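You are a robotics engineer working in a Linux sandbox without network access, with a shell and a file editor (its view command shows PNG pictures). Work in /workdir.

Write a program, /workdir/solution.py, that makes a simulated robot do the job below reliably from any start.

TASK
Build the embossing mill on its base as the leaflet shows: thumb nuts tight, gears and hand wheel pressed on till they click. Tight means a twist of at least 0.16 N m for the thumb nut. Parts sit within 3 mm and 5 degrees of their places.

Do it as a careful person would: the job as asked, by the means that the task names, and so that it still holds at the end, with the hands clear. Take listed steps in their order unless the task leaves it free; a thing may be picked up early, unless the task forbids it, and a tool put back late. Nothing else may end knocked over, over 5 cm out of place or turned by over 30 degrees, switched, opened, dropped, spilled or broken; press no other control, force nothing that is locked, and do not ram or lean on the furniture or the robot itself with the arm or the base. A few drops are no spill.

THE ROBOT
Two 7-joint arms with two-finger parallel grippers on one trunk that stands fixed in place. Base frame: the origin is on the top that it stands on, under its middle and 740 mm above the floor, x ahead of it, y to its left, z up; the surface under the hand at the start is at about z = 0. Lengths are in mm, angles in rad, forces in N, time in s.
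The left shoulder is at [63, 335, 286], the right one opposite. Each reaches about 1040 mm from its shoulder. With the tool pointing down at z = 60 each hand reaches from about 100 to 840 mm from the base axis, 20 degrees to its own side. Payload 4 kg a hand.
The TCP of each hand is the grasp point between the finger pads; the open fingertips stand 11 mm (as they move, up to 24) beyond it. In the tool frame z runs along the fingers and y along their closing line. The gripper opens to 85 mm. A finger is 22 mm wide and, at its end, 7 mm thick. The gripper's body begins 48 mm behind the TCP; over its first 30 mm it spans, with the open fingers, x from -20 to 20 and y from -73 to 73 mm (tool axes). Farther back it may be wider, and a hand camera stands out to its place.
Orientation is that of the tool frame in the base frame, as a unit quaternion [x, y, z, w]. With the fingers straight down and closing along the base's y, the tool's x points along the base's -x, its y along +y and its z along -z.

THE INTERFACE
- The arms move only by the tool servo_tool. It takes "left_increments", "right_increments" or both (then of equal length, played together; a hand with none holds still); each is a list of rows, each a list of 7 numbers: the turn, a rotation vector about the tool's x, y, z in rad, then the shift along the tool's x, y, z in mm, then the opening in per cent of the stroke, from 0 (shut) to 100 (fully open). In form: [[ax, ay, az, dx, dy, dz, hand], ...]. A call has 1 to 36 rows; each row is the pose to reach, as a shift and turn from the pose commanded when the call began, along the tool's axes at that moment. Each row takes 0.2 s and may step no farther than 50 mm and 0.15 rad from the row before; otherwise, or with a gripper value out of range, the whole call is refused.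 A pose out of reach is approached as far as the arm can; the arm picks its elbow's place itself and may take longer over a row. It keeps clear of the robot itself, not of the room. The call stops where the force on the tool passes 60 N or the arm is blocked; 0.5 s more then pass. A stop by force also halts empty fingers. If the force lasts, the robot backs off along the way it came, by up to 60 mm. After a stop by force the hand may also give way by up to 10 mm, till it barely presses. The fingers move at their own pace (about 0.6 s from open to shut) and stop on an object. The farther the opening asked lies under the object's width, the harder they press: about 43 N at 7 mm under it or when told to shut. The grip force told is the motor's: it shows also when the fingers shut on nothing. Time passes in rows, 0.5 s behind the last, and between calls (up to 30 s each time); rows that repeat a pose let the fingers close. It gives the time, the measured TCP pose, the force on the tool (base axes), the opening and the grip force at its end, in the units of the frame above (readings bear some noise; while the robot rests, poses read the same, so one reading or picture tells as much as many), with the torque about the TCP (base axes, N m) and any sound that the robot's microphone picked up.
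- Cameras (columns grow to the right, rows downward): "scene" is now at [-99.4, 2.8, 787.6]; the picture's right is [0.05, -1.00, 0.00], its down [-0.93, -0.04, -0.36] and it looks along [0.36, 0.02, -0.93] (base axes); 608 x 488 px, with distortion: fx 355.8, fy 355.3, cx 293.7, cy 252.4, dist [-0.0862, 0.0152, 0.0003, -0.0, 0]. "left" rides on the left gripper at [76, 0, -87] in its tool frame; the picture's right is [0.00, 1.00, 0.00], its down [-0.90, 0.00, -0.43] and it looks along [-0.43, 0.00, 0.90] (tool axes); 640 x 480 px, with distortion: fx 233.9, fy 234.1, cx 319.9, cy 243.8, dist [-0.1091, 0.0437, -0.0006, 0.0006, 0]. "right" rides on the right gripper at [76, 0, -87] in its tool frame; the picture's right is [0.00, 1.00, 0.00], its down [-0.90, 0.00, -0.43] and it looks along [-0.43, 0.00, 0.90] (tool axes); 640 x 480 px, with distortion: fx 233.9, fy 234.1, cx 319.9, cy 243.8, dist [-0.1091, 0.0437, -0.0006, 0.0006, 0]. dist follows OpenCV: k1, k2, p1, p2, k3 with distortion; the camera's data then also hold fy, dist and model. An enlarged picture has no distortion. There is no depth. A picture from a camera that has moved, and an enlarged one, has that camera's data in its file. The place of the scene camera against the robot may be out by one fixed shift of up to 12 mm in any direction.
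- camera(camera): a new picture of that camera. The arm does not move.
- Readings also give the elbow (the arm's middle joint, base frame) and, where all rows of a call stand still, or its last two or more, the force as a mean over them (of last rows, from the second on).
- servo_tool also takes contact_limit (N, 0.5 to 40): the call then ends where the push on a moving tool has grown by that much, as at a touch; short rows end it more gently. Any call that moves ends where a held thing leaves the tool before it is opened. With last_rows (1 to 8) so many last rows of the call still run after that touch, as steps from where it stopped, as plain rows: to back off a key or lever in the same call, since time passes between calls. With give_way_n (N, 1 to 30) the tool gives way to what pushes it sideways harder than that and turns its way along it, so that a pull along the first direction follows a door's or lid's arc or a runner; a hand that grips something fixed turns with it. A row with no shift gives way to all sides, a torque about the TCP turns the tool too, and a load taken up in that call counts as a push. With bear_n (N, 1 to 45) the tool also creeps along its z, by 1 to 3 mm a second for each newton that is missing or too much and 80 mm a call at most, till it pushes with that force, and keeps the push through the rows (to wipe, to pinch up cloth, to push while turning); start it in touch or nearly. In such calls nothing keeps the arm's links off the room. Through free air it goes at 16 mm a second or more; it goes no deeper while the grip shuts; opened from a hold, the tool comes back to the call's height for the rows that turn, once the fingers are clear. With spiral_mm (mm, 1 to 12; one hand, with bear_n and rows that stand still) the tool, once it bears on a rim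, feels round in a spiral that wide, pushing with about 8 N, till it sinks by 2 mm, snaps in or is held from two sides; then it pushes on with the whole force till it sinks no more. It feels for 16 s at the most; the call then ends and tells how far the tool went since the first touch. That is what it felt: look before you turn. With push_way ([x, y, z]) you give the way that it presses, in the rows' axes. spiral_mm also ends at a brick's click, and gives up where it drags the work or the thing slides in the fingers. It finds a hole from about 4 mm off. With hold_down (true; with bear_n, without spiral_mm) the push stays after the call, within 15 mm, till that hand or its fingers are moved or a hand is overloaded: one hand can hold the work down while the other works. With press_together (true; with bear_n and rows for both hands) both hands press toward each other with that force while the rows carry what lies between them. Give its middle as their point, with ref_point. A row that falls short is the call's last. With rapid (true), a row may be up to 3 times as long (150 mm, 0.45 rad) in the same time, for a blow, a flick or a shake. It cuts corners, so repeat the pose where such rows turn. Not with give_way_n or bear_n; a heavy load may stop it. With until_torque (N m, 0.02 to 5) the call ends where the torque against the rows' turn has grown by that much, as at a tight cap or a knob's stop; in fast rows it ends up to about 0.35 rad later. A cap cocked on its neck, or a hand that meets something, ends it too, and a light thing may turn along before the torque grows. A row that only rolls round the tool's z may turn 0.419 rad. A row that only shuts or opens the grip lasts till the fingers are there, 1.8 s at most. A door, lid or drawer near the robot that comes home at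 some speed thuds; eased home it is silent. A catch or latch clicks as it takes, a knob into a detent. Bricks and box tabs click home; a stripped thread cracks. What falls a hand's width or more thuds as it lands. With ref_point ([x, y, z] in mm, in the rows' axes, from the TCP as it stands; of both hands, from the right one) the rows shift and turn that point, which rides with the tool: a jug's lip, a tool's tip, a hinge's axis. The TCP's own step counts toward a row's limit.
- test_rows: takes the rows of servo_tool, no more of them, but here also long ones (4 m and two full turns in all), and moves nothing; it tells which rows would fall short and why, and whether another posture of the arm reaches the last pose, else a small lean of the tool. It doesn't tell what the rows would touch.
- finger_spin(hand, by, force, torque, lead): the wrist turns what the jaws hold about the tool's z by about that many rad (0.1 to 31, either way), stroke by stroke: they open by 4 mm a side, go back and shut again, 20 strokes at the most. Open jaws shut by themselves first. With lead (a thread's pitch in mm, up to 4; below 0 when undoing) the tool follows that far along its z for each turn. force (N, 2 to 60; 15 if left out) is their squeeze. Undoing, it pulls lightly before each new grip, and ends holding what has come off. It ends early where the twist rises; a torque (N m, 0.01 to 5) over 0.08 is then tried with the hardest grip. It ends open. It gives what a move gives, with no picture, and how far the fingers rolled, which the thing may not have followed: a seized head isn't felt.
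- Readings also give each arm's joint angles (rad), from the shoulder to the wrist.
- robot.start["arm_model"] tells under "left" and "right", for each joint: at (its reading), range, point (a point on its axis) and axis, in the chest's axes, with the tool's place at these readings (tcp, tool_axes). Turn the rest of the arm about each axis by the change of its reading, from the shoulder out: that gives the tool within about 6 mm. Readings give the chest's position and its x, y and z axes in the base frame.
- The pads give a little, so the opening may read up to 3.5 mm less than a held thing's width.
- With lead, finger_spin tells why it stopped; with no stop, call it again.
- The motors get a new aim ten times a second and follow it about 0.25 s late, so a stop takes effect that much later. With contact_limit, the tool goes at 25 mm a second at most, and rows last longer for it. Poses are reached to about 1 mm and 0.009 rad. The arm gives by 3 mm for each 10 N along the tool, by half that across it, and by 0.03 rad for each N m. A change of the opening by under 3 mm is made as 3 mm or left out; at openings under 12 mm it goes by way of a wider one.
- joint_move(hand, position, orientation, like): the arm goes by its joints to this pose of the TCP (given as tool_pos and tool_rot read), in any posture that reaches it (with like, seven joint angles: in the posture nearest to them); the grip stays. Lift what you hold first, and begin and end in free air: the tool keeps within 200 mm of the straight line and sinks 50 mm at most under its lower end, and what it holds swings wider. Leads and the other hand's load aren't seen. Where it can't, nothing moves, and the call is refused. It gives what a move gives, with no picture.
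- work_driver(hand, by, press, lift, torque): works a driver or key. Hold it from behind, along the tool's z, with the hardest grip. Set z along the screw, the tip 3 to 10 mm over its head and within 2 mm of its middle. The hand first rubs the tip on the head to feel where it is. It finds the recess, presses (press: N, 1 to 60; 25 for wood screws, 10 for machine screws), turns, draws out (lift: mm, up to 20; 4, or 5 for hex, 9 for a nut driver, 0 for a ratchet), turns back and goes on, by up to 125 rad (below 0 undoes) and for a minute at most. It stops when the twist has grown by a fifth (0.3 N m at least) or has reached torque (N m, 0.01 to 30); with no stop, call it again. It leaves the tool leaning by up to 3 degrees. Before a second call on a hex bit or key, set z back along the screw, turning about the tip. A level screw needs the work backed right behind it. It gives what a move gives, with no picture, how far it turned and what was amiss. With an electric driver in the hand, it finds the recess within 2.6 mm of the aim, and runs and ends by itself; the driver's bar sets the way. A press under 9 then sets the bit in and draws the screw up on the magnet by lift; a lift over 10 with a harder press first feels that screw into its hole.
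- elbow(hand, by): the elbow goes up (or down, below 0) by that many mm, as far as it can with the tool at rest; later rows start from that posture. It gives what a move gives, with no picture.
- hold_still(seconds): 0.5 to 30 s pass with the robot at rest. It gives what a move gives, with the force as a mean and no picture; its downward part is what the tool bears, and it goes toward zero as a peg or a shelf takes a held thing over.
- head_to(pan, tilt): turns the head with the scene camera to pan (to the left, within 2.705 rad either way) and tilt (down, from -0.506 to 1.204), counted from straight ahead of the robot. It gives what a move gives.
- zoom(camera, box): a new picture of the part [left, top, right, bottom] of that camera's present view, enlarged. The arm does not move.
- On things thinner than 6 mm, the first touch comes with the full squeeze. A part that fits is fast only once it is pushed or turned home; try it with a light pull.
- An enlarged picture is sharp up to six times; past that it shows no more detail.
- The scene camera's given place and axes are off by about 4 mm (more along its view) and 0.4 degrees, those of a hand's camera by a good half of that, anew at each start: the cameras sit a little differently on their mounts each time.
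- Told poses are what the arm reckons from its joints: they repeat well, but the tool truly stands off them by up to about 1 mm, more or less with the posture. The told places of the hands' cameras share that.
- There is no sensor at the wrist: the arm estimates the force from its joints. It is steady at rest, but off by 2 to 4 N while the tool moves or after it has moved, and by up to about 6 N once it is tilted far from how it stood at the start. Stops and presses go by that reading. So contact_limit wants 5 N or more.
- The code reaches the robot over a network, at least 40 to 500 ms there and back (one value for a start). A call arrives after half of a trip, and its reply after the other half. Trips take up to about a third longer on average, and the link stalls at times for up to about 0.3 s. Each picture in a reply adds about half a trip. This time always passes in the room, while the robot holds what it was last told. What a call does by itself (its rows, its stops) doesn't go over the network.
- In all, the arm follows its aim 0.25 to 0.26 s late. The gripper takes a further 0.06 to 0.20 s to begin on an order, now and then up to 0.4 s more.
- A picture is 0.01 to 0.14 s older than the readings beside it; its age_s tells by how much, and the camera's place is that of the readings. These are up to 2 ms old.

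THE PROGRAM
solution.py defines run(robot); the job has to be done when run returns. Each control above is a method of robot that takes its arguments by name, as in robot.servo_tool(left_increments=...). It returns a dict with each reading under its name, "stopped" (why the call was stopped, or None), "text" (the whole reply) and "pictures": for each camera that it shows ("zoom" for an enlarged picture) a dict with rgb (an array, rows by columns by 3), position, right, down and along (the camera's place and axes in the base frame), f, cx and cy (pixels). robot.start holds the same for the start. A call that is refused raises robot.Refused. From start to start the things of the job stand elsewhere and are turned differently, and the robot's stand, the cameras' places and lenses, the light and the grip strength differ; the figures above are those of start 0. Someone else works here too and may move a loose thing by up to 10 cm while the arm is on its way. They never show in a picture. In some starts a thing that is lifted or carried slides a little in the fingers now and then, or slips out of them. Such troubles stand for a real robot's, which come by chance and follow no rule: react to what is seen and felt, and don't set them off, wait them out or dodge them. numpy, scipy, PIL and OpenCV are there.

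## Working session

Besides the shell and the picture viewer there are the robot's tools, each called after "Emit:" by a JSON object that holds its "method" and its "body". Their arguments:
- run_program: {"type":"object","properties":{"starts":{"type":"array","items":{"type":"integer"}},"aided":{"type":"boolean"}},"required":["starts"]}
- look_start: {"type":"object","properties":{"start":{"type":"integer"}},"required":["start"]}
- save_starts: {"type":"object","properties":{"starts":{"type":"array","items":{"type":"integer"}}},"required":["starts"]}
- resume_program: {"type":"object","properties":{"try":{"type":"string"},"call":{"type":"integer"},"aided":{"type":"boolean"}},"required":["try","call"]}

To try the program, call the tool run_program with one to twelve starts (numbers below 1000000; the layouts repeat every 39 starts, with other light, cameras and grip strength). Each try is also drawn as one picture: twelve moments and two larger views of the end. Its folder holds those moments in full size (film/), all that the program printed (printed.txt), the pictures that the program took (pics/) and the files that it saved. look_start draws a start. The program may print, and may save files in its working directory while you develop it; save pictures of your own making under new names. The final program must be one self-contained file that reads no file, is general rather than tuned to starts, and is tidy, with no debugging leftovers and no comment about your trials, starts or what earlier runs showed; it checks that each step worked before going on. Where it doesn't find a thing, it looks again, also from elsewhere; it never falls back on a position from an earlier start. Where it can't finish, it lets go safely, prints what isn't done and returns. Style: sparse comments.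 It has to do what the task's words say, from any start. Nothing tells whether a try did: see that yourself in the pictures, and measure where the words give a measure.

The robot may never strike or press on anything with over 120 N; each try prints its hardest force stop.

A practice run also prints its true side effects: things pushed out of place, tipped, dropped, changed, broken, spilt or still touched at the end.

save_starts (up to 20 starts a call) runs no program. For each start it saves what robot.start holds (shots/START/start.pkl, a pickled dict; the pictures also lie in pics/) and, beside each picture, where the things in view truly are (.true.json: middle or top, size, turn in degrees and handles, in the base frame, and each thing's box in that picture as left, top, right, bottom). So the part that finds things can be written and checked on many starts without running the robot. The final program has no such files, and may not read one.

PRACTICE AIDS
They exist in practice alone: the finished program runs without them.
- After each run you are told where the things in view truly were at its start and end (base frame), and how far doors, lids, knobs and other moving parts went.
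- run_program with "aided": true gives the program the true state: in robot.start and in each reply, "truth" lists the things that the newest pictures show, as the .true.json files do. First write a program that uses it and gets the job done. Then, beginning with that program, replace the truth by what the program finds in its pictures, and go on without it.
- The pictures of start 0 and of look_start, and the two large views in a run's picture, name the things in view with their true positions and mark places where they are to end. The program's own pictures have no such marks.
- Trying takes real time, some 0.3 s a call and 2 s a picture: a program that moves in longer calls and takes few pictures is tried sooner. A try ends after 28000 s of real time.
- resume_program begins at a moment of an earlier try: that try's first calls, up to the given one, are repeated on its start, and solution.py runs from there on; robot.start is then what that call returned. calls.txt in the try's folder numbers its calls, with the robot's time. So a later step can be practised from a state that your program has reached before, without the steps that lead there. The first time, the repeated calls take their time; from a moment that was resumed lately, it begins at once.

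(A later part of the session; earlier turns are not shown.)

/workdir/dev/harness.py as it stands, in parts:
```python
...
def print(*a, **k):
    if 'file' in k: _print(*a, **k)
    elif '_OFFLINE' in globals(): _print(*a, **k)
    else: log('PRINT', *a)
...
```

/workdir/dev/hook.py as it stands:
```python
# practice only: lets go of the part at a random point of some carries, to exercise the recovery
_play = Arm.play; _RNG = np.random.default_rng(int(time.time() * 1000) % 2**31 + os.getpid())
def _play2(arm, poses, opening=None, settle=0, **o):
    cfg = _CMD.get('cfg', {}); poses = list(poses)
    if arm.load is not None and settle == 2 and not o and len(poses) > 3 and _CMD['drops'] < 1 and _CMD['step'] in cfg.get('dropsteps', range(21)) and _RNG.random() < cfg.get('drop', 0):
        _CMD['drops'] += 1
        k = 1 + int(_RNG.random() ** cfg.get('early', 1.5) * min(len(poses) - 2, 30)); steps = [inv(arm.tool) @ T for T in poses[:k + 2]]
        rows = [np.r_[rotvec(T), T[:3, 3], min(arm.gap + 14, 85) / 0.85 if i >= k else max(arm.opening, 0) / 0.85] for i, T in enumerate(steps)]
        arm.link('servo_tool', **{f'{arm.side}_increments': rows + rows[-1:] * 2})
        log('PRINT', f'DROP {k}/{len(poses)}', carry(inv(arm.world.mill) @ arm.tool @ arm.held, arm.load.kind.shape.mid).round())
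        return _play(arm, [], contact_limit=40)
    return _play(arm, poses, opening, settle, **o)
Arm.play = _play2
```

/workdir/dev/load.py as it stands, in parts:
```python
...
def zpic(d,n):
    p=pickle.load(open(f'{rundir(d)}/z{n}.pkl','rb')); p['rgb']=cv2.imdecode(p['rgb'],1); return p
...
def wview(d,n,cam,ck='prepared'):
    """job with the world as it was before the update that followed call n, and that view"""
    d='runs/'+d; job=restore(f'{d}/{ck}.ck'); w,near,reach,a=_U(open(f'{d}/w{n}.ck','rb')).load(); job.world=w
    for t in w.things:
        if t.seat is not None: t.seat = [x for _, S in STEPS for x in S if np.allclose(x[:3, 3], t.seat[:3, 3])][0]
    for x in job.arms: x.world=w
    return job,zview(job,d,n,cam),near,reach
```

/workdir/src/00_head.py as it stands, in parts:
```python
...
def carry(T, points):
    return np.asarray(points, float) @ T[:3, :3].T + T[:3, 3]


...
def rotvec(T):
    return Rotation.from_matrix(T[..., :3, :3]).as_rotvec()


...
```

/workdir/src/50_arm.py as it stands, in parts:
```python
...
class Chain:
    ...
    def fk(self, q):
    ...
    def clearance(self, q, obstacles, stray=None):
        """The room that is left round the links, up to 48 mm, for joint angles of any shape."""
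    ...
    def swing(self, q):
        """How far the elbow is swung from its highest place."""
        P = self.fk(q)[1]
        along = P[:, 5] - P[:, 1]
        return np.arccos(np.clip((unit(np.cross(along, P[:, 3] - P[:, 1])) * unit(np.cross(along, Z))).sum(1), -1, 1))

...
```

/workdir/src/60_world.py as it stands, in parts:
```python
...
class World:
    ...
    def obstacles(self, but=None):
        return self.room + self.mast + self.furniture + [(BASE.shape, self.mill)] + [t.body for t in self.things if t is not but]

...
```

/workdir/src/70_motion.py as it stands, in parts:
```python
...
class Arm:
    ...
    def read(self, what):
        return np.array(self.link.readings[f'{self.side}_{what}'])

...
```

```bash
cd /workdir && cat src/90_job.py
```

```text
# ---------------------------------------------------------------- the job

PATIENCE = 2500.0


class Job:
    def __init__(self, robot):
        self.link = Link(robot)
        self.world = World(robot.start['head pan, tilt'][0])
        self.head = Camera(self.link, 'scene')
        self.arms = left, right = [Arm(self.link, side, self.world) for side in ('left', 'right')]
        left.other, right.other = right, left
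        self.fresh, self.doubts, self.leads, self.peered, self.deadline = [], [], [], [], 0.0

    def overview(self, points=None, furnished=True):
        blockers = self.world.mast + [body for arm in self.arms for body in arm.bodies()]
        return self.head.view(points, blockers + (self.world.furniture + self.world.built) * furnished)

    def use(self, arm):
        arm.other.park()
        return arm

    def circle(self, arm, offset):
        """Pictures of the bare base from all round."""
        mill = self.world.mill
        bearing = np.arctan2(*(mill[:3, 3] - arm.chain.shoulder)[1::-1]) + pi
        way = 1 if (arm.q[6] * arm.chain.sign[6] > 0) else -1
        for yaw, tilt, distance in ((-2.3, 0, 330), (-0.8, 0.3, 270), (0.8, -0.2, 290), (2.3, 0.15, 260)):
            try:
                arm.travel(arm.viewpoint(carry(mill, 40 * Z), upright(bearing + way * yaw + offset, tilt), distance))
            except Trouble:
                continue
            yield arm.look(carry(mill, BASE.shape.corners * 1.1), mill=False)

    def calibrate(self, arm):
        """Fits the hand camera's true seat, and the base, to that hand's pictures."""
        views = []
        for offset in (0.0, 0.4, -0.4):
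            views += self.circle(arm, offset)
            found = hand_eye(views, self.world.mill)
            if found:
                arm.camera.correction, self.world.mill = found
                for view in views:
                    view.pose = view.told @ arm.camera.correction
                return views
        raise Trouble(f'the base does not fit the pictures of the {arm.side} hand')

    def find_base(self):
        """The base as the head or else a hand sees it."""
        for look, points in itertools.product([self.overview] + [arm.look for arm in self.arms], (None, round_about(300 * X, 330))):
            pose = self.world.base_shown(look(points, False))
            if pose is not None:
                return pose
        raise Trouble('the base is not to be seen')

    def prepare(self):
        world = self.world
        world.mill = self.find_base()
        close = self.overview(carry(world.mill, BASE.shape.corners * 1.3), False)
        world.mill = seen = fit_pose([close], BASE.shape, world.mill, [4, 4, 4, 0.005, 0.005, 0.02], [4, 3, 2, 1.5])
        world.face_triangle([close])
        world.find_room(self.overview(furnished=False))
        for arm in reversed(self.arms):
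            world.face_triangle(self.calibrate(self.use(arm)))
        self.arms[0].park()
        seen = min((seen @ T for T in HALF_TURN), key=lambda T: norm(rotvec(inv(T) @ world.mill)))
        self.head.correction = inv(close.told) @ world.mill @ inv(seen) @ close.told
        world.find_room(self.overview(furnished=False))
        self.survey()
        rollers = [t.pose for t in world.things if t.kind in (PLAIN_ROLLER, PATTERNED_ROLLER)]
        if len(rollers) == 2 and norm(rollers[0][:3, 3] - rollers[1][:3, 3]) < 90:
            middle = (rollers[0][:2, 3] + rollers[1][:2, 3]) / 2
            world.furniture.append((CRADLE, frame(rollers[0][:3, :3], (*middle, 0))))

    def survey(self):
        world = self.world
        (front, right), (back, left) = world.bench
        patches = [carry(world.mill, (x, y, 0)) for x in spaced(front, back, 400) for y in spaced(right, left, 400)]
        views = [self.overview(round_about(p, 270)) for p in patches]
        world.update(views, world.mill[:3, 3], 1000)
        return views

    def inspect(self, arm, place, radius):
        view = arm.look(round_about(place, radius))
        self.fresh = self.world.update([view], place, radius)
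        return view

    def scan(self, place, kind):
        """Brings a hand over the place and looks for parts that lie any way; returns its widest view, if it got there."""
        self.world.upset.add(kind)
        if arm := self.peer(place):
            view, views = self.inspect(arm, place, 230), arm.look_round(round_about(place, 170))
            if len(views) > 2:
                self.fresh += self.world.trace(views, kind, place, 200)
            return view

    def revisit(self, thing):
        self.world.forget(thing)
        self.scan(thing.middle, thing.kind)

    def confirm(self, arm, thing):
        """Looks for a thing from where the hand is: at its place, then round about and lying otherwise, then from farther off."""
        def others(least):
            return sum(t.score > least for t in self.world.known(thing.kind) if t is not thing)

        known, well_seen = others(0), others(WELL_SEEN)
        self.inspect(arm, thing.middle, 120)
        if others(WELL_SEEN) <= well_seen:
            self.world.upset.add(thing.kind)
            self.inspect(arm, thing.middle, 230)
        self.world.forget(thing)
        if others(0) <= known and not any(t.kind is thing.kind and norm(t.middle - thing.middle) < 30 for t in self.fresh):
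            self.revisit(thing)

    def cheapest(self, things, *target):
        best = None
        for thorough in (False, True):
            for arm, thing in itertools.product(sorted(self.arms, key=lambda a: a.parked), sorted(things, key=lambda t: t not in self.fresh)):
                # Parts close to the mill go first, since they get harder to reach as it grows.
                aside = np.clip(distances(thing.points, self.world.built[:1], 50).min(), 10, 50) / 25
                extra = 0.6 * arm.parked + 1.2 * (arm.parked or thing not in self.fresh) + 2 * max(1.3 - thing.score, 0) + aside
                plan = Planner(arm, thing, thorough).plan(*target, bound=best.cost - extra if best else np.inf)
                best = plan._replace(cost=plan.cost + extra) if plan else best
            if best:
                return best

    def seating(self, things, seats):
        kind = things[0].kind
        return self.cheapest(things, [self.world.mill @ seat for seat in seats], kind.twins, kind.entry, kind.drop)

    def laying(self, thing, rest, places):
        return self.cheapest([thing], places, thing.kind.laid(rest), 20, 0)

    def discomfort(self, spots, thing):
        """How ill places on the bench suit the hands for taking the thing from there."""
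        obstacles = self.world.obstacles(thing) + [arm.chain.column() for arm in self.arms]
        low, high = (distances(spots * (1, 1, 0) + z * Z, obstacles, 250) - thing.kind.shape.radius for z in (10, 100))
        near, far = np.sort([norm(spots[:, :2] - arm.chain.shoulder[:2], axis=1) for arm in self.arms], 0)
        cost = np.maximum(70 - low, 0) / 10 + np.maximum(150 - high, 0) / 40 + np.maximum(np.abs(near - 420) - 100, 0) / 25
        return cost + np.clip(far - 560, 0, 150) / 300 + 100 * ~self.world.over_bench(spots, 90)

    def clearings(self, thing):
        """Two open places on the bench, handy for the arms, as frames turned all round."""
        spots = np.array([(x, y, 0) for x in range(150, 600, 25) for y in range(-500, 501, 25)], float)
        way = norm((spots - thing.middle)[:, :2], axis=1)
        cost = self.discomfort(spots, thing) + way / 400 + (way < 40)
        first = spots[cost.argmin()]
        second = spots[np.argmin(cost + 100 * (norm(spots - first, axis=1) < 150))]
        return [shift(spot) @ T for spot in (first, second) for T in rolls(Z, 8)]

    def leads_on(self, plan, seats):
        """Whether the thing, laid as planned, could be brought to a seat or turned nearer to upright."""
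        thing, pose = plan.thing, plan.thing.pose
        thing.pose = plan.seat @ plan.twin
        rest = thing.kind.rest_of(thing.pose)
        onward = self.seating([thing], seats) or (rest and self.laying(thing, min(rest - 1, 1), self.clearings(thing)))
        thing.pose = pose
        return bool(onward)

    def regrasp(self, thing, seats):
        now = thing.kind.rest_of(thing.pose)
        for rest in sorted({0, min(now, 1), now}):
            places = self.clearings(thing)
            while len(places) > 10 and (plan := self.laying(thing, rest, places)):
                if self.leads_on(plan, seats):
                    return plan
                places = [place for place in places if place is not plan.seat]

    def hemmed_in(self, kind):
        """The parts of a kind that lie so near the mill that no hand could take them once the steps before theirs are done."""
        world, now = self.world, self.world.things
        earlier = dict(itertools.takewhile(lambda step: step[0] is not kind, STEPS))
        near = [t for t in world.known(kind) if distances(t.points, world.built[:1], 80).min() < 80]
        world.things = [t for t in now if t.kind not in earlier] + [Thing(k, world.mill @ seat) for k in earlier for seat in earlier[k]]
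        planners = {thing: [Planner(arm, thing) for arm in self.arms] for thing in near}
        world.things = now
        return [t for t in near if all(p.pick(grasp)[0] == np.inf for grasp in grasps(kind, t.pose, False) for p in planners[t])]

    def choose(self, kind, seats):
        """A plan that brings a part of this kind to one of the seats or, failing that, to a better place on the bench."""
        if not seats:
            return next(filter(None, (self.laying(thing, 0, self.clearings(thing)) for thing in self.hemmed_in(kind))), None), None
        things = sorted(self.world.known(kind), key=lambda t: t not in self.fresh)
        plan = self.seating(things, seats)
        if plan:
            return plan, min(seats, key=lambda s: norm(self.world.mill @ s - plan.seat))
        return next(filter(None, (self.regrasp(thing, seats) for thing in things)), None), None

    def shove(self, thing):
        """Pushes a thing that no hand can take to a more open place."""
        moves = np.array([length * T[:3, 0] for length in (40, 80, 120) for T in rolls(Z, 16)])
        planners = [Planner(arm, thing) for arm in self.arms]
        for move in moves[np.argsort(self.discomfort(thing.middle + moves, thing) + norm(moves, axis=1) / 200)]:
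            sweeps = [sweep for planner in planners for sweep in planner.sweeps(unit(move), norm(move))]
            for _, arm, start, end in sorted(sweeps, key=lambda s: s[0])[:2]:
                try:
                    self.use(arm).travel(shift(0, 0, LOOK_HEIGHT) @ start, [start, end], 0)
                except Trouble:
                    continue
                if arm.straight(start, contact_limit=9):
                    arm.straight(end, contact_limit=15)
                    thing.pose = shift((arm.tool - start)[:3, 3]) @ thing.pose
                arm.straight(*[shift(h * Z - 4 * unit(move)) @ arm.tool for h in (1, LOOK_HEIGHT)])
                return self.revisit(thing)
        self.revisit(thing)
        raise Trouble(f'no hand can take the {thing.kind.name}')

    def promising(self, kind):
        """The parts that are known, but for unclear ones to which a search has led before."""
        return [t for t in self.world.known(kind) if t.score > WELL_SEEN or all(norm(t.middle - lead) > 30 for lead in self.leads)]

    def search(self, kind, last_seen, count=1):
        """Looks for a missing part from the head, then with the hands: on the mill, where the head cannot see, everywhere."""
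        world = self.world
        world.upset.add(kind)
        for arm in self.arms:
            arm.park()
        spots = world.spots(35, 30)
        spots = spots[distances(spots, world.furniture + world.mast + [a.chain.column() for a in self.arms] + world.built[:1], 20) > 15]
        before, shown = world.known(kind), np.any([view.shows(spots) for view in self.survey()], 0)
        for thing in world.known(kind):
            if all(norm(t.middle - thing.middle) > 15 for t in before):
                self.revisit(thing)
        if len(self.promising(kind)) < count:
            self.scan(carry(world.mill, 70 * Z), kind)
        near, likely = norm(spots[:, None] - spots, axis=2), np.exp(-norm(spots - last_seen, axis=1) / 200)
        for unseen in ((near[~shown] < 45).any(0) | (likely > 0.4), np.ones(len(spots), bool)):
            while unseen.any() and len(self.promising(kind)) < count:
                best = np.argmax(unseen * ((near < 130) @ (unseen * likely)))
                if view := self.scan(spots[best], kind):
                    unseen &= ~(view.shows(spots) & (near[best] < 150))
                unseen &= near[best] > 60
        if not world.known(kind):
            raise Hopeless(f'no {kind.name} is to be found')
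        if promising := self.promising(kind):
            world.things = [t for t in world.things if t in promising or t not in world.known(kind)]
        self.leads += [t.middle for t in world.known(kind)]

    def peer(self, place):
        """Brings a hand's camera to where it sees the place, and has not looked from yet; returns that arm, if there is one."""
        blockers = self.world.mast + self.world.furniture + self.world.built + [arm.chain.column() for arm in self.arms]
        around, found = round_about(place, 35), []
        for arm, tilt, yaw in itertools.product(self.arms, (0, -0.3, -0.6), spaced(-pi, pi, 0.7)):
            pose = arm.viewpoint(place, upright(yaw, tilt), 320)
            costs = arm.options(pose, [], arm.obstacles(whole=False))[1]
            eye = carry(pose, arm.camera.mount[:3, 3])
            hidden = np.any([shape.hides(carry(inv(T), around), carry(inv(T), eye), 0) for shape, T in blockers], 0).mean()
            if len(costs) and hidden < 0.7 and arm.room([shift(0, 0, h) @ pose for h in range(0, 120, 30)], 85) > 20:
                again = sum(apart(T, pose) < 50 and angle(T, pose) < 0.8 for T in self.peered)
                found.append((costs.min() + 4 * hidden - tilt + 0.6 * (arm.parked + again) + 0.15 * angle(arm.tool, pose), arm, pose))
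        for _, arm, pose in sorted(found, key=lambda f: f[0])[:5]:
            try:
                self.use(arm).travel(pose, opening=85)
                self.peered.append(pose)
                return arm
            except Trouble:
                continue

    def approach(self, kind, seats):
        """Brings a hand over a part and looks at it from close by; returns the plan for it, and its seat."""
        self.fresh, last_seen = [], self.world.mill[:3, 3]
        for looks in range(10):
            if self.link.readings['time_s'] > self.deadline:
                raise Hopeless(f'the {kind.name} takes too long')
            if seats and not self.world.known(kind):
                self.search(kind, last_seen)
            plan, seat = self.choose(kind, seats)
            if plan is None and not seats:
                return None, None
            if plan is None:
                thing = min(self.world.known(kind), key=lambda t: t not in self.fresh)
                (self.shove if thing in self.fresh else self.revisit)(thing)
                continue
            arm, above, last_seen = plan.arm, shift(0, 0, LOOK_HEIGHT) @ plan.pick, plan.thing.middle
            if plan.thing in self.fresh and apart(arm.tool, above) < 50 and angle(arm.tool, above) < 0.4:
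                return plan, seat
            try:
                self.use(arm).travel(above, [plan.pick], plan.opening)
            except Trouble as trouble:
                print(f'{trouble}; trying another way')
                arm.setbacks.append(plan.pick)
                continue
            if plan.thing in self.fresh and looks > 2:
                return plan, seat
            self.confirm(arm, plan.thing)
        raise (Trouble if seats else Hopeless)(f'the {kind.name} cannot be approached')

    def take(self, plan):
        arm, thing, pick = plan.arm, plan.thing, plan.pick
        above = shift(0, 0, LOOK_HEIGHT) @ pick
        over = thing.kind.height(thing.pose) + 8 - carry(pick, hand_shape(round(plan.opening)).corners)[:, 2].min()
        aside = apart(arm.tool, above) > 4 or angle(arm.tool, above) > 0.05
        arm.straight(*[above] * bool(aside), shift(0, 0, over) @ pick, opening=plan.opening)
        if not arm.straight(pick, contact_limit=9):
            raise Trouble(f'something is in the way of the fingers at the {thing.kind.name}')
        arm.grip(max(plan.grasp.width - 11, 0))
        if abs(arm.gap - plan.grasp.width + 1) > 3.5:
            raise Trouble(f'the fingers did not close on the {thing.kind.name}')
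        arm.load, arm.held = thing, inv(plan.grasp.pose)
        if arm.sight_load() < 0.4 and not arm.setbacks:
            arm.load = None
            raise Trouble(f'the {thing.kind.name} is not where the fingers expected it')

    def set_down(self, plan):
        arm, place = plan.arm, plan.seat @ plan.twin
        arm.travel(shift(0, 0, 30) @ place @ inv(arm.held), [place @ inv(arm.held)])
        arm.sight_load()
        arm.straight(shift(0, 0, 10) @ place @ inv(arm.held))
        arm.straight(shift(0, 0, -1.5) @ place @ inv(arm.held), step=2, contact_limit=6)
        arm.let_go(70 * Z)

    def unload(self, arm):
        """Puts what the hand holds back on the bench."""
        thing = arm.load
        if thing.points[:, 2].min() < 10 and thing.overlap(self.world.built) < 0:
            return arm.let_go(70 * Z)
        arm.sight_load()
        kind, grasp, planner = thing.kind, Grasp(0, inv(arm.held), arm.gap), Planner(arm, thing)
        for rest in sorted(range(len(kind.rests)), key=lambda i: (i > 0, i != kind.rest_of(thing.pose))):
            cost, *where = planner.placing(grasp, planner.places(grasp, self.clearings(thing), kind.laid(rest), 6), 20, 6)
            if cost < np.inf:
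                return self.set_down(Plan(cost, arm, thing, grasp, None, None, *where))
        raise Trouble(f'there is no place to put the {kind.name} down')

    def recover(self, plan):
        """Frees the hand after a mishap and looks where the part now is."""
        arm, thing = plan.arm, plan.thing
        if arm.load:
            self.unload(arm)
        elif arm.room([arm.tool], arm.gap) < TRAVEL_ROOM or arm.tool[2, 3] < 90:
            arm.grip(max(arm.opening, plan.opening))
            arm.straight(shift(0, 0, 70) @ arm.tool, contact_limit=20)
        count = len([t for t in self.world.known(thing.kind) if t is not thing]) + 1
        thing.pose = shift(0, 0, 15 - thing.middle[2]) @ thing.pose
        self.revisit(thing)
        if len(self.world.known(thing.kind)) < count:
            self.search(thing.kind, thing.middle, count)

    def fit(self, kind, seats):
        """Brings one part of the kind onto one of the seats, and tells whether it sits right; without seats, only makes room."""
        plan, self.leads, self.peered, self.deadline = None, [], [], self.link.readings['time_s'] + PATIENCE
        for arm in self.arms:
            arm.setbacks = []
        for _ in range(16):
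            try:
                if plan:
                    self.recover(plan)
                    plan = None
                plan, seat = self.approach(kind, seats)
                if plan is None:
                    return True
                self.take(plan)
                if seat is not None:
                    return FITTINGS.get(kind, Fitting)(plan, seat).run()
                self.set_down(plan)
                plan = None
            except Trouble as trouble:
                print(f'{trouble}; trying again')
                if plan and plan.thing.seat is not None:
                    return False
                if plan and not isinstance(trouble, Slipped):
                    plan.arm.setbacks.append(plan.seat @ plan.twin @ plan.grasp.pose if plan.arm.load else plan.pick)
        raise Hopeless(f'the {kind.name} could not be fitted')

    def open_seats(self, seats):
        return [s for s in seats if not any(t.seat is s for t in self.world.things)]

    def make_way(self):
        for kind, _ in STEPS[1:]:
            with contextlib.suppress(Hopeless):
                self.fit(kind, [])

    def build(self):
        self.prepare()
        self.make_way()
        for kind, seats in STEPS:
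            for _ in seats:
                if not self.fit(kind, self.open_seats(seats)):
                    self.doubts.append(kind.name)

    def clear_hands(self):
        for arm in self.arms:
            try:
                if arm.load:
                    self.unload(arm)
                arm.park()
            except Trouble as trouble:
                print(trouble)


def run(robot):
    job = Job(robot)
    try:
        job.build()
    except (Trouble, Hopeless) as trouble:
        print(f'Stopped: {trouble}.')
    job.clear_hands()
    missing = [f'{len(job.open_seats(seats))} x {kind.name}' for kind, seats in STEPS if job.open_seats(seats)]
    for heading, names in (('Not fitted', missing), ('Not found to be fully home', job.doubts)):
        if names:
            print(f'{heading}: {", ".join(names)}.')
    if not missing and not job.doubts:
        print('The mill is built.')
```

```bash
cd /workdir && cat dev/load.py dev/l; ls runs/035_start84 | head -50; dev/l 035_start84 355 385 260
```

```text
import sys,pickle,glob,time,json
for f in sorted(glob.glob('/workdir/src/*.py')): exec(compile(open(f).read(),f,'exec'))
sys.path.insert(0,'/workdir/dev'); from mont import mont
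np.set_printoptions(precision=2,suppress=True,linewidth=160)
def L(n,d='runs/007_start5'): return pickle.load(open(f'/workdir/{d}/{n}.pkl','rb'))
def draw(v,items,k=1.0,others=()):
    im=cv2.resize(v.image[:,:,::-1].astype(np.uint8),None,fx=k,fy=k,interpolation=cv2.INTER_CUBIC)
    for shape,T in items:
        e=shape.outline(carry(inv(T),v.eye)); W=carry(T,e[:,:3]); W=W[v.shows(W,others)]
        for u in v.project(W): cv2.circle(im,tuple((((u+.5)*k-.5)*8).astype(int)),6,(0,0,255) ,-1,cv2.LINE_AA,3)
    return im
def fakezoom(p,box=None):
    H,W=p['rgb'].shape[:2]; box=np.array(box if box is not None else (0,0,W,H),float)
    K=np.array([[p['f'],0,p['cx']],[0,p['fy'],p['cy']],[0,0,1]]); k=W/(box[2]-box[0])
    K2=np.array([[p['f']*k,0,(p['cx']-box[0])*k],[0,p['f']*k,(p['cy']-box[1])*k],[0,0,1]])
    m=cv2.initUndistortRectifyMap(K,np.array(p['dist']),None,K2,(W,int((box[3]-box[1])*k)),cv2.CV_32FC1)
    q={n:p[n] for n in('position','right','down','along')}; q.update(f=K2[0,0],cx=K2[0,2],cy=K2[1,2],rgb=cv2.remap(p['rgb'],*m,cv2.INTER_CUBIC))
    return q
PAL=dict(wood=(60,110,160),plate=(200,255,255),bench=(200,150,100),white=(255,255,255),grey=(150,150,150),steel=(120,120,120),black=(0,0,0),green=(0,200,0),red=(0,0,255),brass=(0,120,160),yellow=(0,255,255),blue=(255,0,0),pink=(255,0,255))
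def classes(c):
    n=list(c.fits)[:-1]; i=np.argmax([c.fits[k] for k in n],0); return np.array([PAL[k] for k in n],np.uint8)[i]

_OFFLINE=1
exec(open('/workdir/dev/harness.py').read())
class _R:
    start={}
    class Refused(Exception): pass
_ROBOT[0]=_R()
def rundir(s): return s if '/' in str(s) else sorted(glob.glob(f'/workdir/runs/*_start{s}'))[-1]
def zpic(d,n):
    p=pickle.load(open(f'{rundir(d)}/z{n}.pkl','rb')); p['rgb']=cv2.imdecode(p['rgb'],1); return p
def zview(job,d,n,cam,mill=True):
    p=zpic(d,n); job.link.readings.update(p['readings']); w=job.world
    c=job.head if cam=='scene' else [a for a in job.arms if a.side==cam][0].camera
    return View(p,c.correction,w.mast+[b for a in job.arms for b in a.bodies()]+(w.furniture+w.built)*mill)
def wview(d,n,cam,ck='prepared'):
    """job with the world as it was before the update that followed call n, and that view"""
    d='runs/'+d; job=restore(f'{d}/{ck}.ck'); w,near,reach,a=_U(open(f'{d}/w{n}.ck','rb')).load(); job.world=w
    for t in w.things:
        if t.seat is not None: t.seat = [x for _, S in STEPS for x in S if np.allclose(x[:3, 3], t.seat[:3, 3])][0]
    for x in job.arms: x.world=w
    return job,zview(job,d,n,cam),near,reach
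#!/bin/bash
# dev/l RUN FROM TO [width] [grep -v pattern]
grep -v '] zoom' /workdir/runs/$1/log.txt | sed -e 's/np.float64//g; s/np.float32//g; s/array//g; s/  */ /g; s/servo_tool/sv/; s/contact_limit/cl/; s/err \[[^]]*\]//; s/the force on the tool changed.*/CONTACT/; s/; the commanded pose is now the measured one//' | sed -e 's/^\[\([0-9]*\) [0-9]*s r[0-9]*\]/\1/' | awk -v a=${2:-0} -v b=${3:-9999} '($1+0>=a && $1+0<=b) || ($1+0==0 && b==9999)' | grep -v "text:" | grep -v "${5:-zzzz}" | cut -c1-${4:-190}
calls.txt
film
film.png
log.txt
p0.ck
p1.ck
p10.ck
p11.ck
p12.ck
p13.ck
p14.ck
p15.ck
p16.ck
p17.ck
p2.ck
p3.ck
p4.ck
p5.ck
p6.ck
p7.ck
p8.ck
p9.ck
pics
prepared.ck
printed.txt
solution.py
t347.ck
t357.ck
w113.ck
w129.ck
w142.ck
w158.ck
w172.ck
w189.ck
w205.ck
w221.ck
w237.ck
w253.ck
w255.ck
w274.ck
w293.ck
w31.ck
w314.ck
w337.ck
w34.ck
w340.ck
w350.ck
w361.ck
w50.ck
w65.ck
356 sv left 3 {} [265.1, -333.6, 222.8] gap 85.2 F [2.0, 2.8, -0.3]  
357 trace yellow gear 4 [(174.9, -527.0, 6.5, 'r0t0', 1.62)] (7s)
357 choose ('yellow gear', 'right', 5.17, 'grasp', ([ 1.74, -3.02, 25.67, -151.1 , 87.24, 13.29]), 'tilt', 10, 'open', 56.4, 'rel', 0.0, ([ 0., -83., 94.])) (2.2s)
358 sv left 26 {} [526.4, 327.9, 795.6] gap 85.2 F [0.0, -2.0, 0.4]  
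359 sv right 1 {'cl': 40} [524.4, -330.5, 794.6] gap 56.4 F [1.9, 0.5, -2.1]  
360 sv right 24 {} [176.8, -529.9, 111.4] gap 56.4 F [2.6, 1.2, -0.8]  
361 update 4 [('yellow gear', 176.6, -525.7, 8.2, 20, 'r0t0', 1.62), ('hand wheel', 82.1, -515.4, 20.5, 76, 'r0t0', 1.6)]
361 choose ('yellow gear', 'right', 3.38, 'grasp', ([ 0.86, -3.23, 25.58, -137.82, 105.75, 11.68]), 'tilt', 10, 'open', 56.4, 'rel', 0.0, ([ 0., -83., 94.])) (1.6s)
362 sv right 2 {} [178.5, -528.4, 44.2] gap 56.4 F [1.1, -1.1, -0.9]  
363 sv right 1 {'cl': 9} [178.5, -528.8, 28.1] gap 56.4 F [2.1, 0.2, 1.2]  
364 sv right 1 {'cl': 40} [179.6, -528.9, 28.2] gap 39.2 F [2.5, 1.0, 1.7]  
365 sight_load 0.96 moved [-1.18 -0.59 1.67] [0.02 0.59 0.01] at [-1.22 -0.47 21.54]
366 PRINT LEAN r: 121 N
366 sv right 36 {} [256.9, -345.5, 90.2] gap 39.2 F [1.6, 1.5, -1.5]  STOP stopped in row 30 (right hand): the arm was blocked (upper arm on something outside) 
366 PRINT the right arm fell short: stopped in row 30 (right hand): the arm was blocked (upper arm on something outside); trying again
367 sight_load 0.94 moved [1.17 0.87 0.64] [ 0.03 -0.1 0.12] at [-0.05 0.4 22.18]
368 PRINT LEAN r: 124 N
368 sv right 2 {} [257.2, -343.5, 94.8] gap 39.2 F [1.0, 2.5, -2.7]  STOP stopped in row 2 (right hand): the arm was blocked (upper arm on something outside) 
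368 PRINT the right arm fell short: stopped in row 2 (right hand): the arm was blocked (upper arm on something outside); trying again
369 sight_load 0.95 moved [-0.33 -0.37 0.07] [ 0.03 -0.09 -0.14] at [-0.38 0.02 22.25]
370 PRINT LEAN r: 140 N
370 sv right 2 {} [256.2, -338.5, 106.2] gap 39.2 F [0.8, -0.2, -3.2]  STOP stopped in row 2 (right hand): the arm was blocked (upper arm on something outside) 
370 PRINT the right arm fell short: stopped in row 2 (right hand): the arm was blocked (upper arm on something outside); trying again
371 sight_load 0.94 moved [ 0.3 -0.02 -0.07] [0.08 0.09 0.05] at [-0.07 0. 22.18]
372 PRINT LEAN r: 154 N
372 sv right 2 {} [257.2, -334.3, 117.0] gap 39.2 F [0.2, 0.1, -3.2]  STOP stopped in row 2 (right hand): the arm was blocked (upper arm on something outside) 
372 PRINT the right arm fell short: stopped in row 2 (right hand): the arm was blocked (upper arm on something outside); trying again
373 sight_load 0.95 moved [0.24 0.35 0.04] [-0.01 -0.01 0.03] at [ 0.16 0.35 22.22]
374 sv right 2 {} [259.6, -334.6, 118.3] gap 39.2 F [0.6, 1.2, -2.8]  STOP stopped in row 2 (right hand): the arm was blocked (upper arm on something outside) 
374 PRINT the right arm fell short: stopped in row 2 (right hand): the arm was blocked (upper arm on something outside); trying again
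375 sight_load 0.94 moved [-0.74 -0.09 -0.05] [-0. -0.03 -0.04] at [-0.58 0.25 22.17]
376 sv right 2 {} [261.1, -333.7, 119.4] gap 39.2 F [0.5, 0.6, -2.8]  STOP stopped in row 2 (right hand): the arm was blocked (upper arm on something outside) 
376 PRINT the right arm fell short: stopped in row 2 (right hand): the arm was blocked (upper arm on something outside); trying again
377 sight_load 0.94 moved [ 0.49 -0.23 0.08] [-0.03 0.05 0.05] at [-0.09 0.03 22.25]
378 sv right 2 {} [262.8, -332.6, 121.1] gap 39.2 F [0.5, -1.0, -2.6]  STOP stopped in row 2 (right hand): the arm was blocked (upper arm on something outside) 
378 PRINT the right arm fell short: stopped in row 2 (right hand): the arm was blocked (upper arm on something outside); trying again
379 sight_load 0.95 moved [-0.32 0.05 -0.23] [-0.03 -0.02 -0. ] at [-0.41 0.07 22.02]
380 sv right 2 {} [263.3, -332.4, 121.5] gap 39.2 F [1.2, -1.0, -3.0]  STOP stopped in row 2 (right hand): the arm was blocked (upper arm on something outside) 
380 PRINT the right arm fell short: stopped in row 2 (right hand): the arm was blocked (upper arm on something outside); trying again
381 sight_load 0.95 moved [-0.01 0.24 0.17] [-0.03 -0.06 0.02] at [-0.42 0.31 22.19]
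382 sv right 2 {} [262.9, -332.7, 122.0] gap 39.2 F [0.6, -1.0, -3.0]  STOP stopped in row 2 (right hand): the arm was blocked (upper arm on something outside) 
382 PRINT the right arm fell short: stopped in row 2 (right hand): the arm was blocked (upper arm on something outside); trying again
383 sight_load 0.94 moved [0.22 0.2 0.21] [0.01 0.11 0.03] at [-0.2 0.51 22.41]
384 sv right 2 {} [262.8, -332.6, 122.1] gap 39.2 F [0.6, -1.2, -3.1]  STOP stopped in row 2 (right hand): the arm was blocked (upper arm on something outside) 
384 PRINT the right arm fell short: stopped in row 2 (right hand): the arm was blocked (upper arm on something outside); trying again
385 sight_load 0.94 moved [-0.03 0.02 -0.01] [-0. -0. -0.02] at [-0.23 0.54 22.4 ]
```

```bash
cd /workdir && cat dev/harness.py; sed -n 360,370p runs/035_start84/calls.txt | cut -c1-300; cat > dev/t84.py <<'E'
exec(open('/workdir/dev/load.py').read())
d='035_start84'
job,v,near,reach=wview(d,361,'right','p17')
w=job.world
print('mill',w.mill[:3,3],rotvec(w.mill),'bench',w.bench)
arm=job.arms[1]
for n in (365,367,369,371,373,385):
    r=zpic('runs/'+d,n)['readings']
    q=np.array(r['right_joint angles']); P=arm.chain.fk(q)[1][0]
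    print(n,'q',q,'elbow',r['right_elbow'],'model',P[3], 'mill frame',carry(inv(w.mill),P[3]),'clear',arm.chain.clearance(q,w.obstacles()),'swing',arm.chain.swing(q[None]))
print(arm.chain.lo,arm.chain.hi)
E
OMP_NUM_THREADS=1 python3 dev/t84.py
```

```text
# ======== dev harness
import pickle, time, os, traceback, sys
np.set_printoptions(precision=2, suppress=True, linewidth=200)
_LOG = sys.stdout if '_OFFLINE' in globals() else open('log.txt', 'w'); _N = [0]; _T0 = time.time(); _S = [0.0]; _ROBOT = [None]; _CMD = {}
def log(*a):
    print(f'[{_N[0]} {_S[0]:.0f}s r{time.time()-_T0:.0f}]', *a, file=_LOG, flush=True)
_print = print
def print(*a, **k):
    if 'file' in k: _print(*a, **k)
    elif '_OFFLINE' in globals(): _print(*a, **k)
    else: log('PRINT', *a)
def pv(T): return np.r_[T[:3, 3], np.degrees(rotvec(T))]
_call = Link.__call__
def _logged(self, control, **arguments):
    try: r = _call(self, control, **arguments)
    except Trouble as e: log('REFUSED', e); raise
    _N[0] += 1; _S[0] = r.get('time_s', _S[0])
    hard = [l for l in r.get('text', '').split('\n') if 'hardest' in l]
    if hard and hard != _CMD.get('hard'): _CMD['hard'] = hard; log('PRINT', 'LEAN', hard[0][-8:])
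    if _N[0] > _CMD.get('cap', 1e9) or time.time() > _CMD.get('tcap', 1e18): raise RuntimeError('CAP')
    if control == 'zoom':
        p = dict(r['pictures']['zoom']); p['rgb'] = cv2.imencode('.jpg', p['rgb'], [1, 97])[1]; p['readings'] = {k: v for k, v in self.readings.items() if k not in ('pictures', 'text', 'arm_model')}
        pickle.dump(p, open(f'z{_N[0]}.pkl', 'wb')); log('zoom', arguments['camera'], arguments['box'])
    else:
        h = arguments.get('hand') or ('left' if 'left_increments' in arguments else 'right')
        n = len(arguments.get(h + '_increments', ()))
        R = self.readings
        M = frame(Rotation.from_quat(R[h + '_tool_rot']).as_matrix(), R[h + '_tool_pos'])
        if n and not r['stopped'] and h in _CMD and 'bear_n' not in arguments: row = arguments[h + '_increments'][-1]; _CMD[h] = _CMD[h] @ shift(row[3:6]) @ turn(row[:3])
        else: _CMD[h] = M
        err = np.r_[(M - _CMD[h])[:3, 3], np.degrees(rotvec(M @ inv(_CMD[h])))].round(1)
        log(control, h, n, {k: v for k, v in arguments.items() if 'increments' not in k and k not in ('hand', 'position', 'orientation')}, R[h + '_tool_pos'], 'gap', R[h + '_finger_gap'], 'F', R[h + '_wrist_force'], 'err', err, 'STOP ' + r['stopped'] if r['stopped'] else '', ('HEARD ' + str(r['heard'])) if r.get('heard') else '')
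        if control not in ('servo_tool',) or r['stopped'] or set(arguments) - {h + '_increments', 'contact_limit'} or 'click' in r['text'] or 'thud' in r['text']: log('   text:', ' | '.join(l for l in r['text'].split('\n') if not l.startswith(('left_', 'right_', 'chest', 'head', 'time_s'))))
    return r
Link.__call__ = _logged
class _P(pickle.Pickler):
    def persistent_id(self, o):
        if o is _ROBOT[0]: return '@robot'
        if isinstance(o, np.ndarray):
            for i, (_, seats) in enumerate(STEPS):
                for j, x in enumerate(seats):
                    if x is o: return f'STEPS[{i}][1][{j}]'
        if isinstance(o, (type, Kind, Shape)):
            for k, v in globals().items():
                if v is o: return k
class _U(pickle.Unpickler):
    def persistent_load(self, k): return _ROBOT[0] if k == '@robot' else eval(k)
def save(job, name):
    job.link.readings.pop('pictures', None)
    _P(open(name + '.ck', 'wb')).dump((job, _N[0])); log('CKPT', name, 'call', _N[0])
def restore(path):
    job, _N[0] = _U(open(path, 'rb')).load(); job.link.clicks = 0
    for a in job.arms: a.setbacks = []
    job.world.upset = set(); job.doubts = []
    for t in job.world.things:
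        if t.seat is not None: t.seat = [x for _, S in STEPS for x in S if np.allclose(x[:3, 3], t.seat[:3, 3])][0]
    job.link.readings.update(_ROBOT[0].start); return job
_update = World.update
def _upd(self, views, near, reach, *a, **k):
    if '_OFFLINE' not in globals(): _P(open(f'w{_N[0]}.ck', 'wb')).dump((self, near, reach, a))
    seen = _update(self, views, near, reach, *a, **k)
    log('update', len(self.loose), 'STRAY' * bool(a and a[0]), [(t.kind.name, *t.middle.round(1).tolist(), round(float(np.degrees(np.arctan2(t.pose[1, 0], t.pose[0, 0])))), f'r{t.kind.rest_of(t.pose)}t{np.degrees(np.arccos(np.clip(t.pose[2, 2], -1, 1))):.0f}', round(float(t.score), 2)) for t in seen])
    return seen
World.update = _upd

_trace = World.trace
def _tr(self, views, kind, *a):
    if '_OFFLINE' not in globals(): _P(open(f't{_N[0]}.ck', 'wb')).dump((self, kind, len(views), a))
    t0 = time.time(); seen = _trace(self, views, kind, *a)
    log('trace', kind.name, len(views), [(*t.middle.round(1).tolist(), f'r{t.kind.rest_of(t.pose)}t{np.degrees(np.arccos(np.clip(t.pose[2, 2], -1, 1))):.0f}', round(float(t.score), 2)) for t in seen], f'({time.time()-t0:.0f}s)')
    return seen
World.trace = _tr

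def _wrap(cls, name, fmt):
    f = getattr(cls, name)
    def g(self, *a, **k):
        t = time.time(); r = f(self, *a, **k); log(name, fmt(self, r, *a, **k), f'({time.time()-t:.1f}s)'); return r
    setattr(cls, name, g)
_wrap(Job, 'choose', lambda s, r, *a: r[0] and (r[0].thing.kind.name, r[0].arm.side, round(float(r[0].cost), 2), 'grasp', pv(r[0].grasp.pose), 'tilt', round(float(np.degrees(np.arccos(np.clip(-(r[0].thing.pose @ r[0].grasp.pose)[2, 2], -1, 1))))), 'open', r[0].opening, 'rel', round(float(r[0].release), 1), 'RELOCATE' if r[1] is None else r[1][:3, 3]))
_sl = Arm.sight_load
def _sl2(arm):
    h = arm.held; r = _sl(arm); c = arm.load.kind.shape.mid
    log('sight_load', r if r is None else np.round(r, 2), 'moved', carry(arm.held, c) - carry(h, c), np.degrees(rotvec(arm.held @ inv(h))), 'at', carry(arm.held, c)); return r
Arm.sight_load = _sl2
_sh = Job.shove
def _sh2(job, t): log('PRINT', 'SHOVE', t.middle); return _sh(job, t)
Job.shove = _sh2
_se = Job.search
def _se2(job, *a): log('PRINT', 'SEARCH'); return _se(job, *a)
Job.search = _se2
_ts = Screwing.take_square
def _ts2(f): log('PRINT', 'SQUARE', pv(inv(f.arm.held))); return _ts(f)
Screwing.take_square = _ts2
_wrap(Fitting, 'sight_seat', lambda s, r, *a: (pv(inv(s.world.mill @ s.seat) @ s.place), 'part', pv(inv(s.place) @ s.arm.tool @ s.arm.held @ inv(s.plan.twin))))
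_wrap(Fitting, 'advance', lambda s, r, *a: (r, a, 'part', pv(inv(s.place) @ s.arm.tool @ s.arm.held @ inv(s.plan.twin))))
_wrap(Fitting, 'offset', lambda s, r: (s.kind.name, round(float(r[0]), 2), pv(r[1])))
_wrap(Fitting, 'push', lambda s, r, *a: ('felt', round(float(s.felt), 1)))
_pr = Arm.press
def _pr2(arm, *a, **k):
    r = _pr(arm, *a, **k); log('pressed', round(float(r), 2), 'moment', arm.read('moment')); return r
Arm.press = _pr2
if os.path.exists('/workdir/dev/hook.py') and '_OFFLINE' not in globals(): exec(open('/workdir/dev/hook.py').read())
_fg = Thing.orient
def _fg2(t, views, earlier, *a):
    p = t.pose; _fg(t, views, earlier, *a)
    if earlier and earlier[0] is t and angle(p, t.pose) > 1: log('PRINT', 'FLIPPED in hand', round(float(t.sure), 1))
Thing.orient = _fg2
360 1353.0 s servo_tool
361 1353.1 s zoom
362 1356.7 s servo_tool
363 1358.0 s servo_tool
364 1359.2 s servo_tool
365 1359.2 s zoom
366 1368.9 s servo_tool
367 1369.0 s zoom
368 1370.1 s servo_tool
369 1370.2 s zoom
370 1371.4 s servo_tool
mill [ 297.31 -190.18    0.05] [-0.  0.  0.] bench [[-347.59 -598.48]
 [ 451.97  604.17]]
365 q [ 1.78 -0.6   2.79  2.39  0.56  0.42 -0.44] elbow [126.0, -557.2, 635.0] model [ 126.11 -556.53  634.49] mill frame [-171.86 -366.63  634.1 ] clear 48.0 swing [0.21]
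367 q [ 1.74 -1.42  1.95  1.99  0.46  1.35  0.53] elbow [143.1, -737.0, 354.0] model [ 143.42 -736.91  353.93] mill frame [-154.58 -546.83  353.42] clear -10.358252647199038 swing [1.21]
369 q [ 1.74 -1.42  1.94  1.99  0.45  1.35  0.53] elbow [143.1, -737.0, 354.0] model [ 142.96 -737.    353.95] mill frame [-155.04 -546.92  353.44] clear -10.446588019052456 swing [1.21]
371 q [ 1.74 -1.42  1.92  1.99  0.42  1.36  0.52] elbow [142.1, -737.1, 354.0] model [ 142.82 -736.95  354.41] mill frame [-155.18 -546.87  353.91] clear -10.393102450098354 swing [1.23]
373 q [ 1.74 -1.42  1.9   2.    0.4   1.37  0.52] elbow [142.0, -737.1, 355.0] model [ 142.68 -736.96  354.46] mill frame [-155.32 -546.88  353.95] clear -10.408780117713377 swing [1.24]
385 q [ 1.74 -1.42  1.87  2.    0.4   1.36  0.53] elbow [141.1, -737.0, 355.0] model [ 141.7  -737.01  355.34] mill frame [-156.3  -546.93  354.83] clear -10.45283758319431 swing [1.26]
[-3.05 -2.2  -3.05  0.03 -3.05 -2.04 -3.05] [3.05 2.2  3.05 2.53 3.05 2.04 3.05]
```

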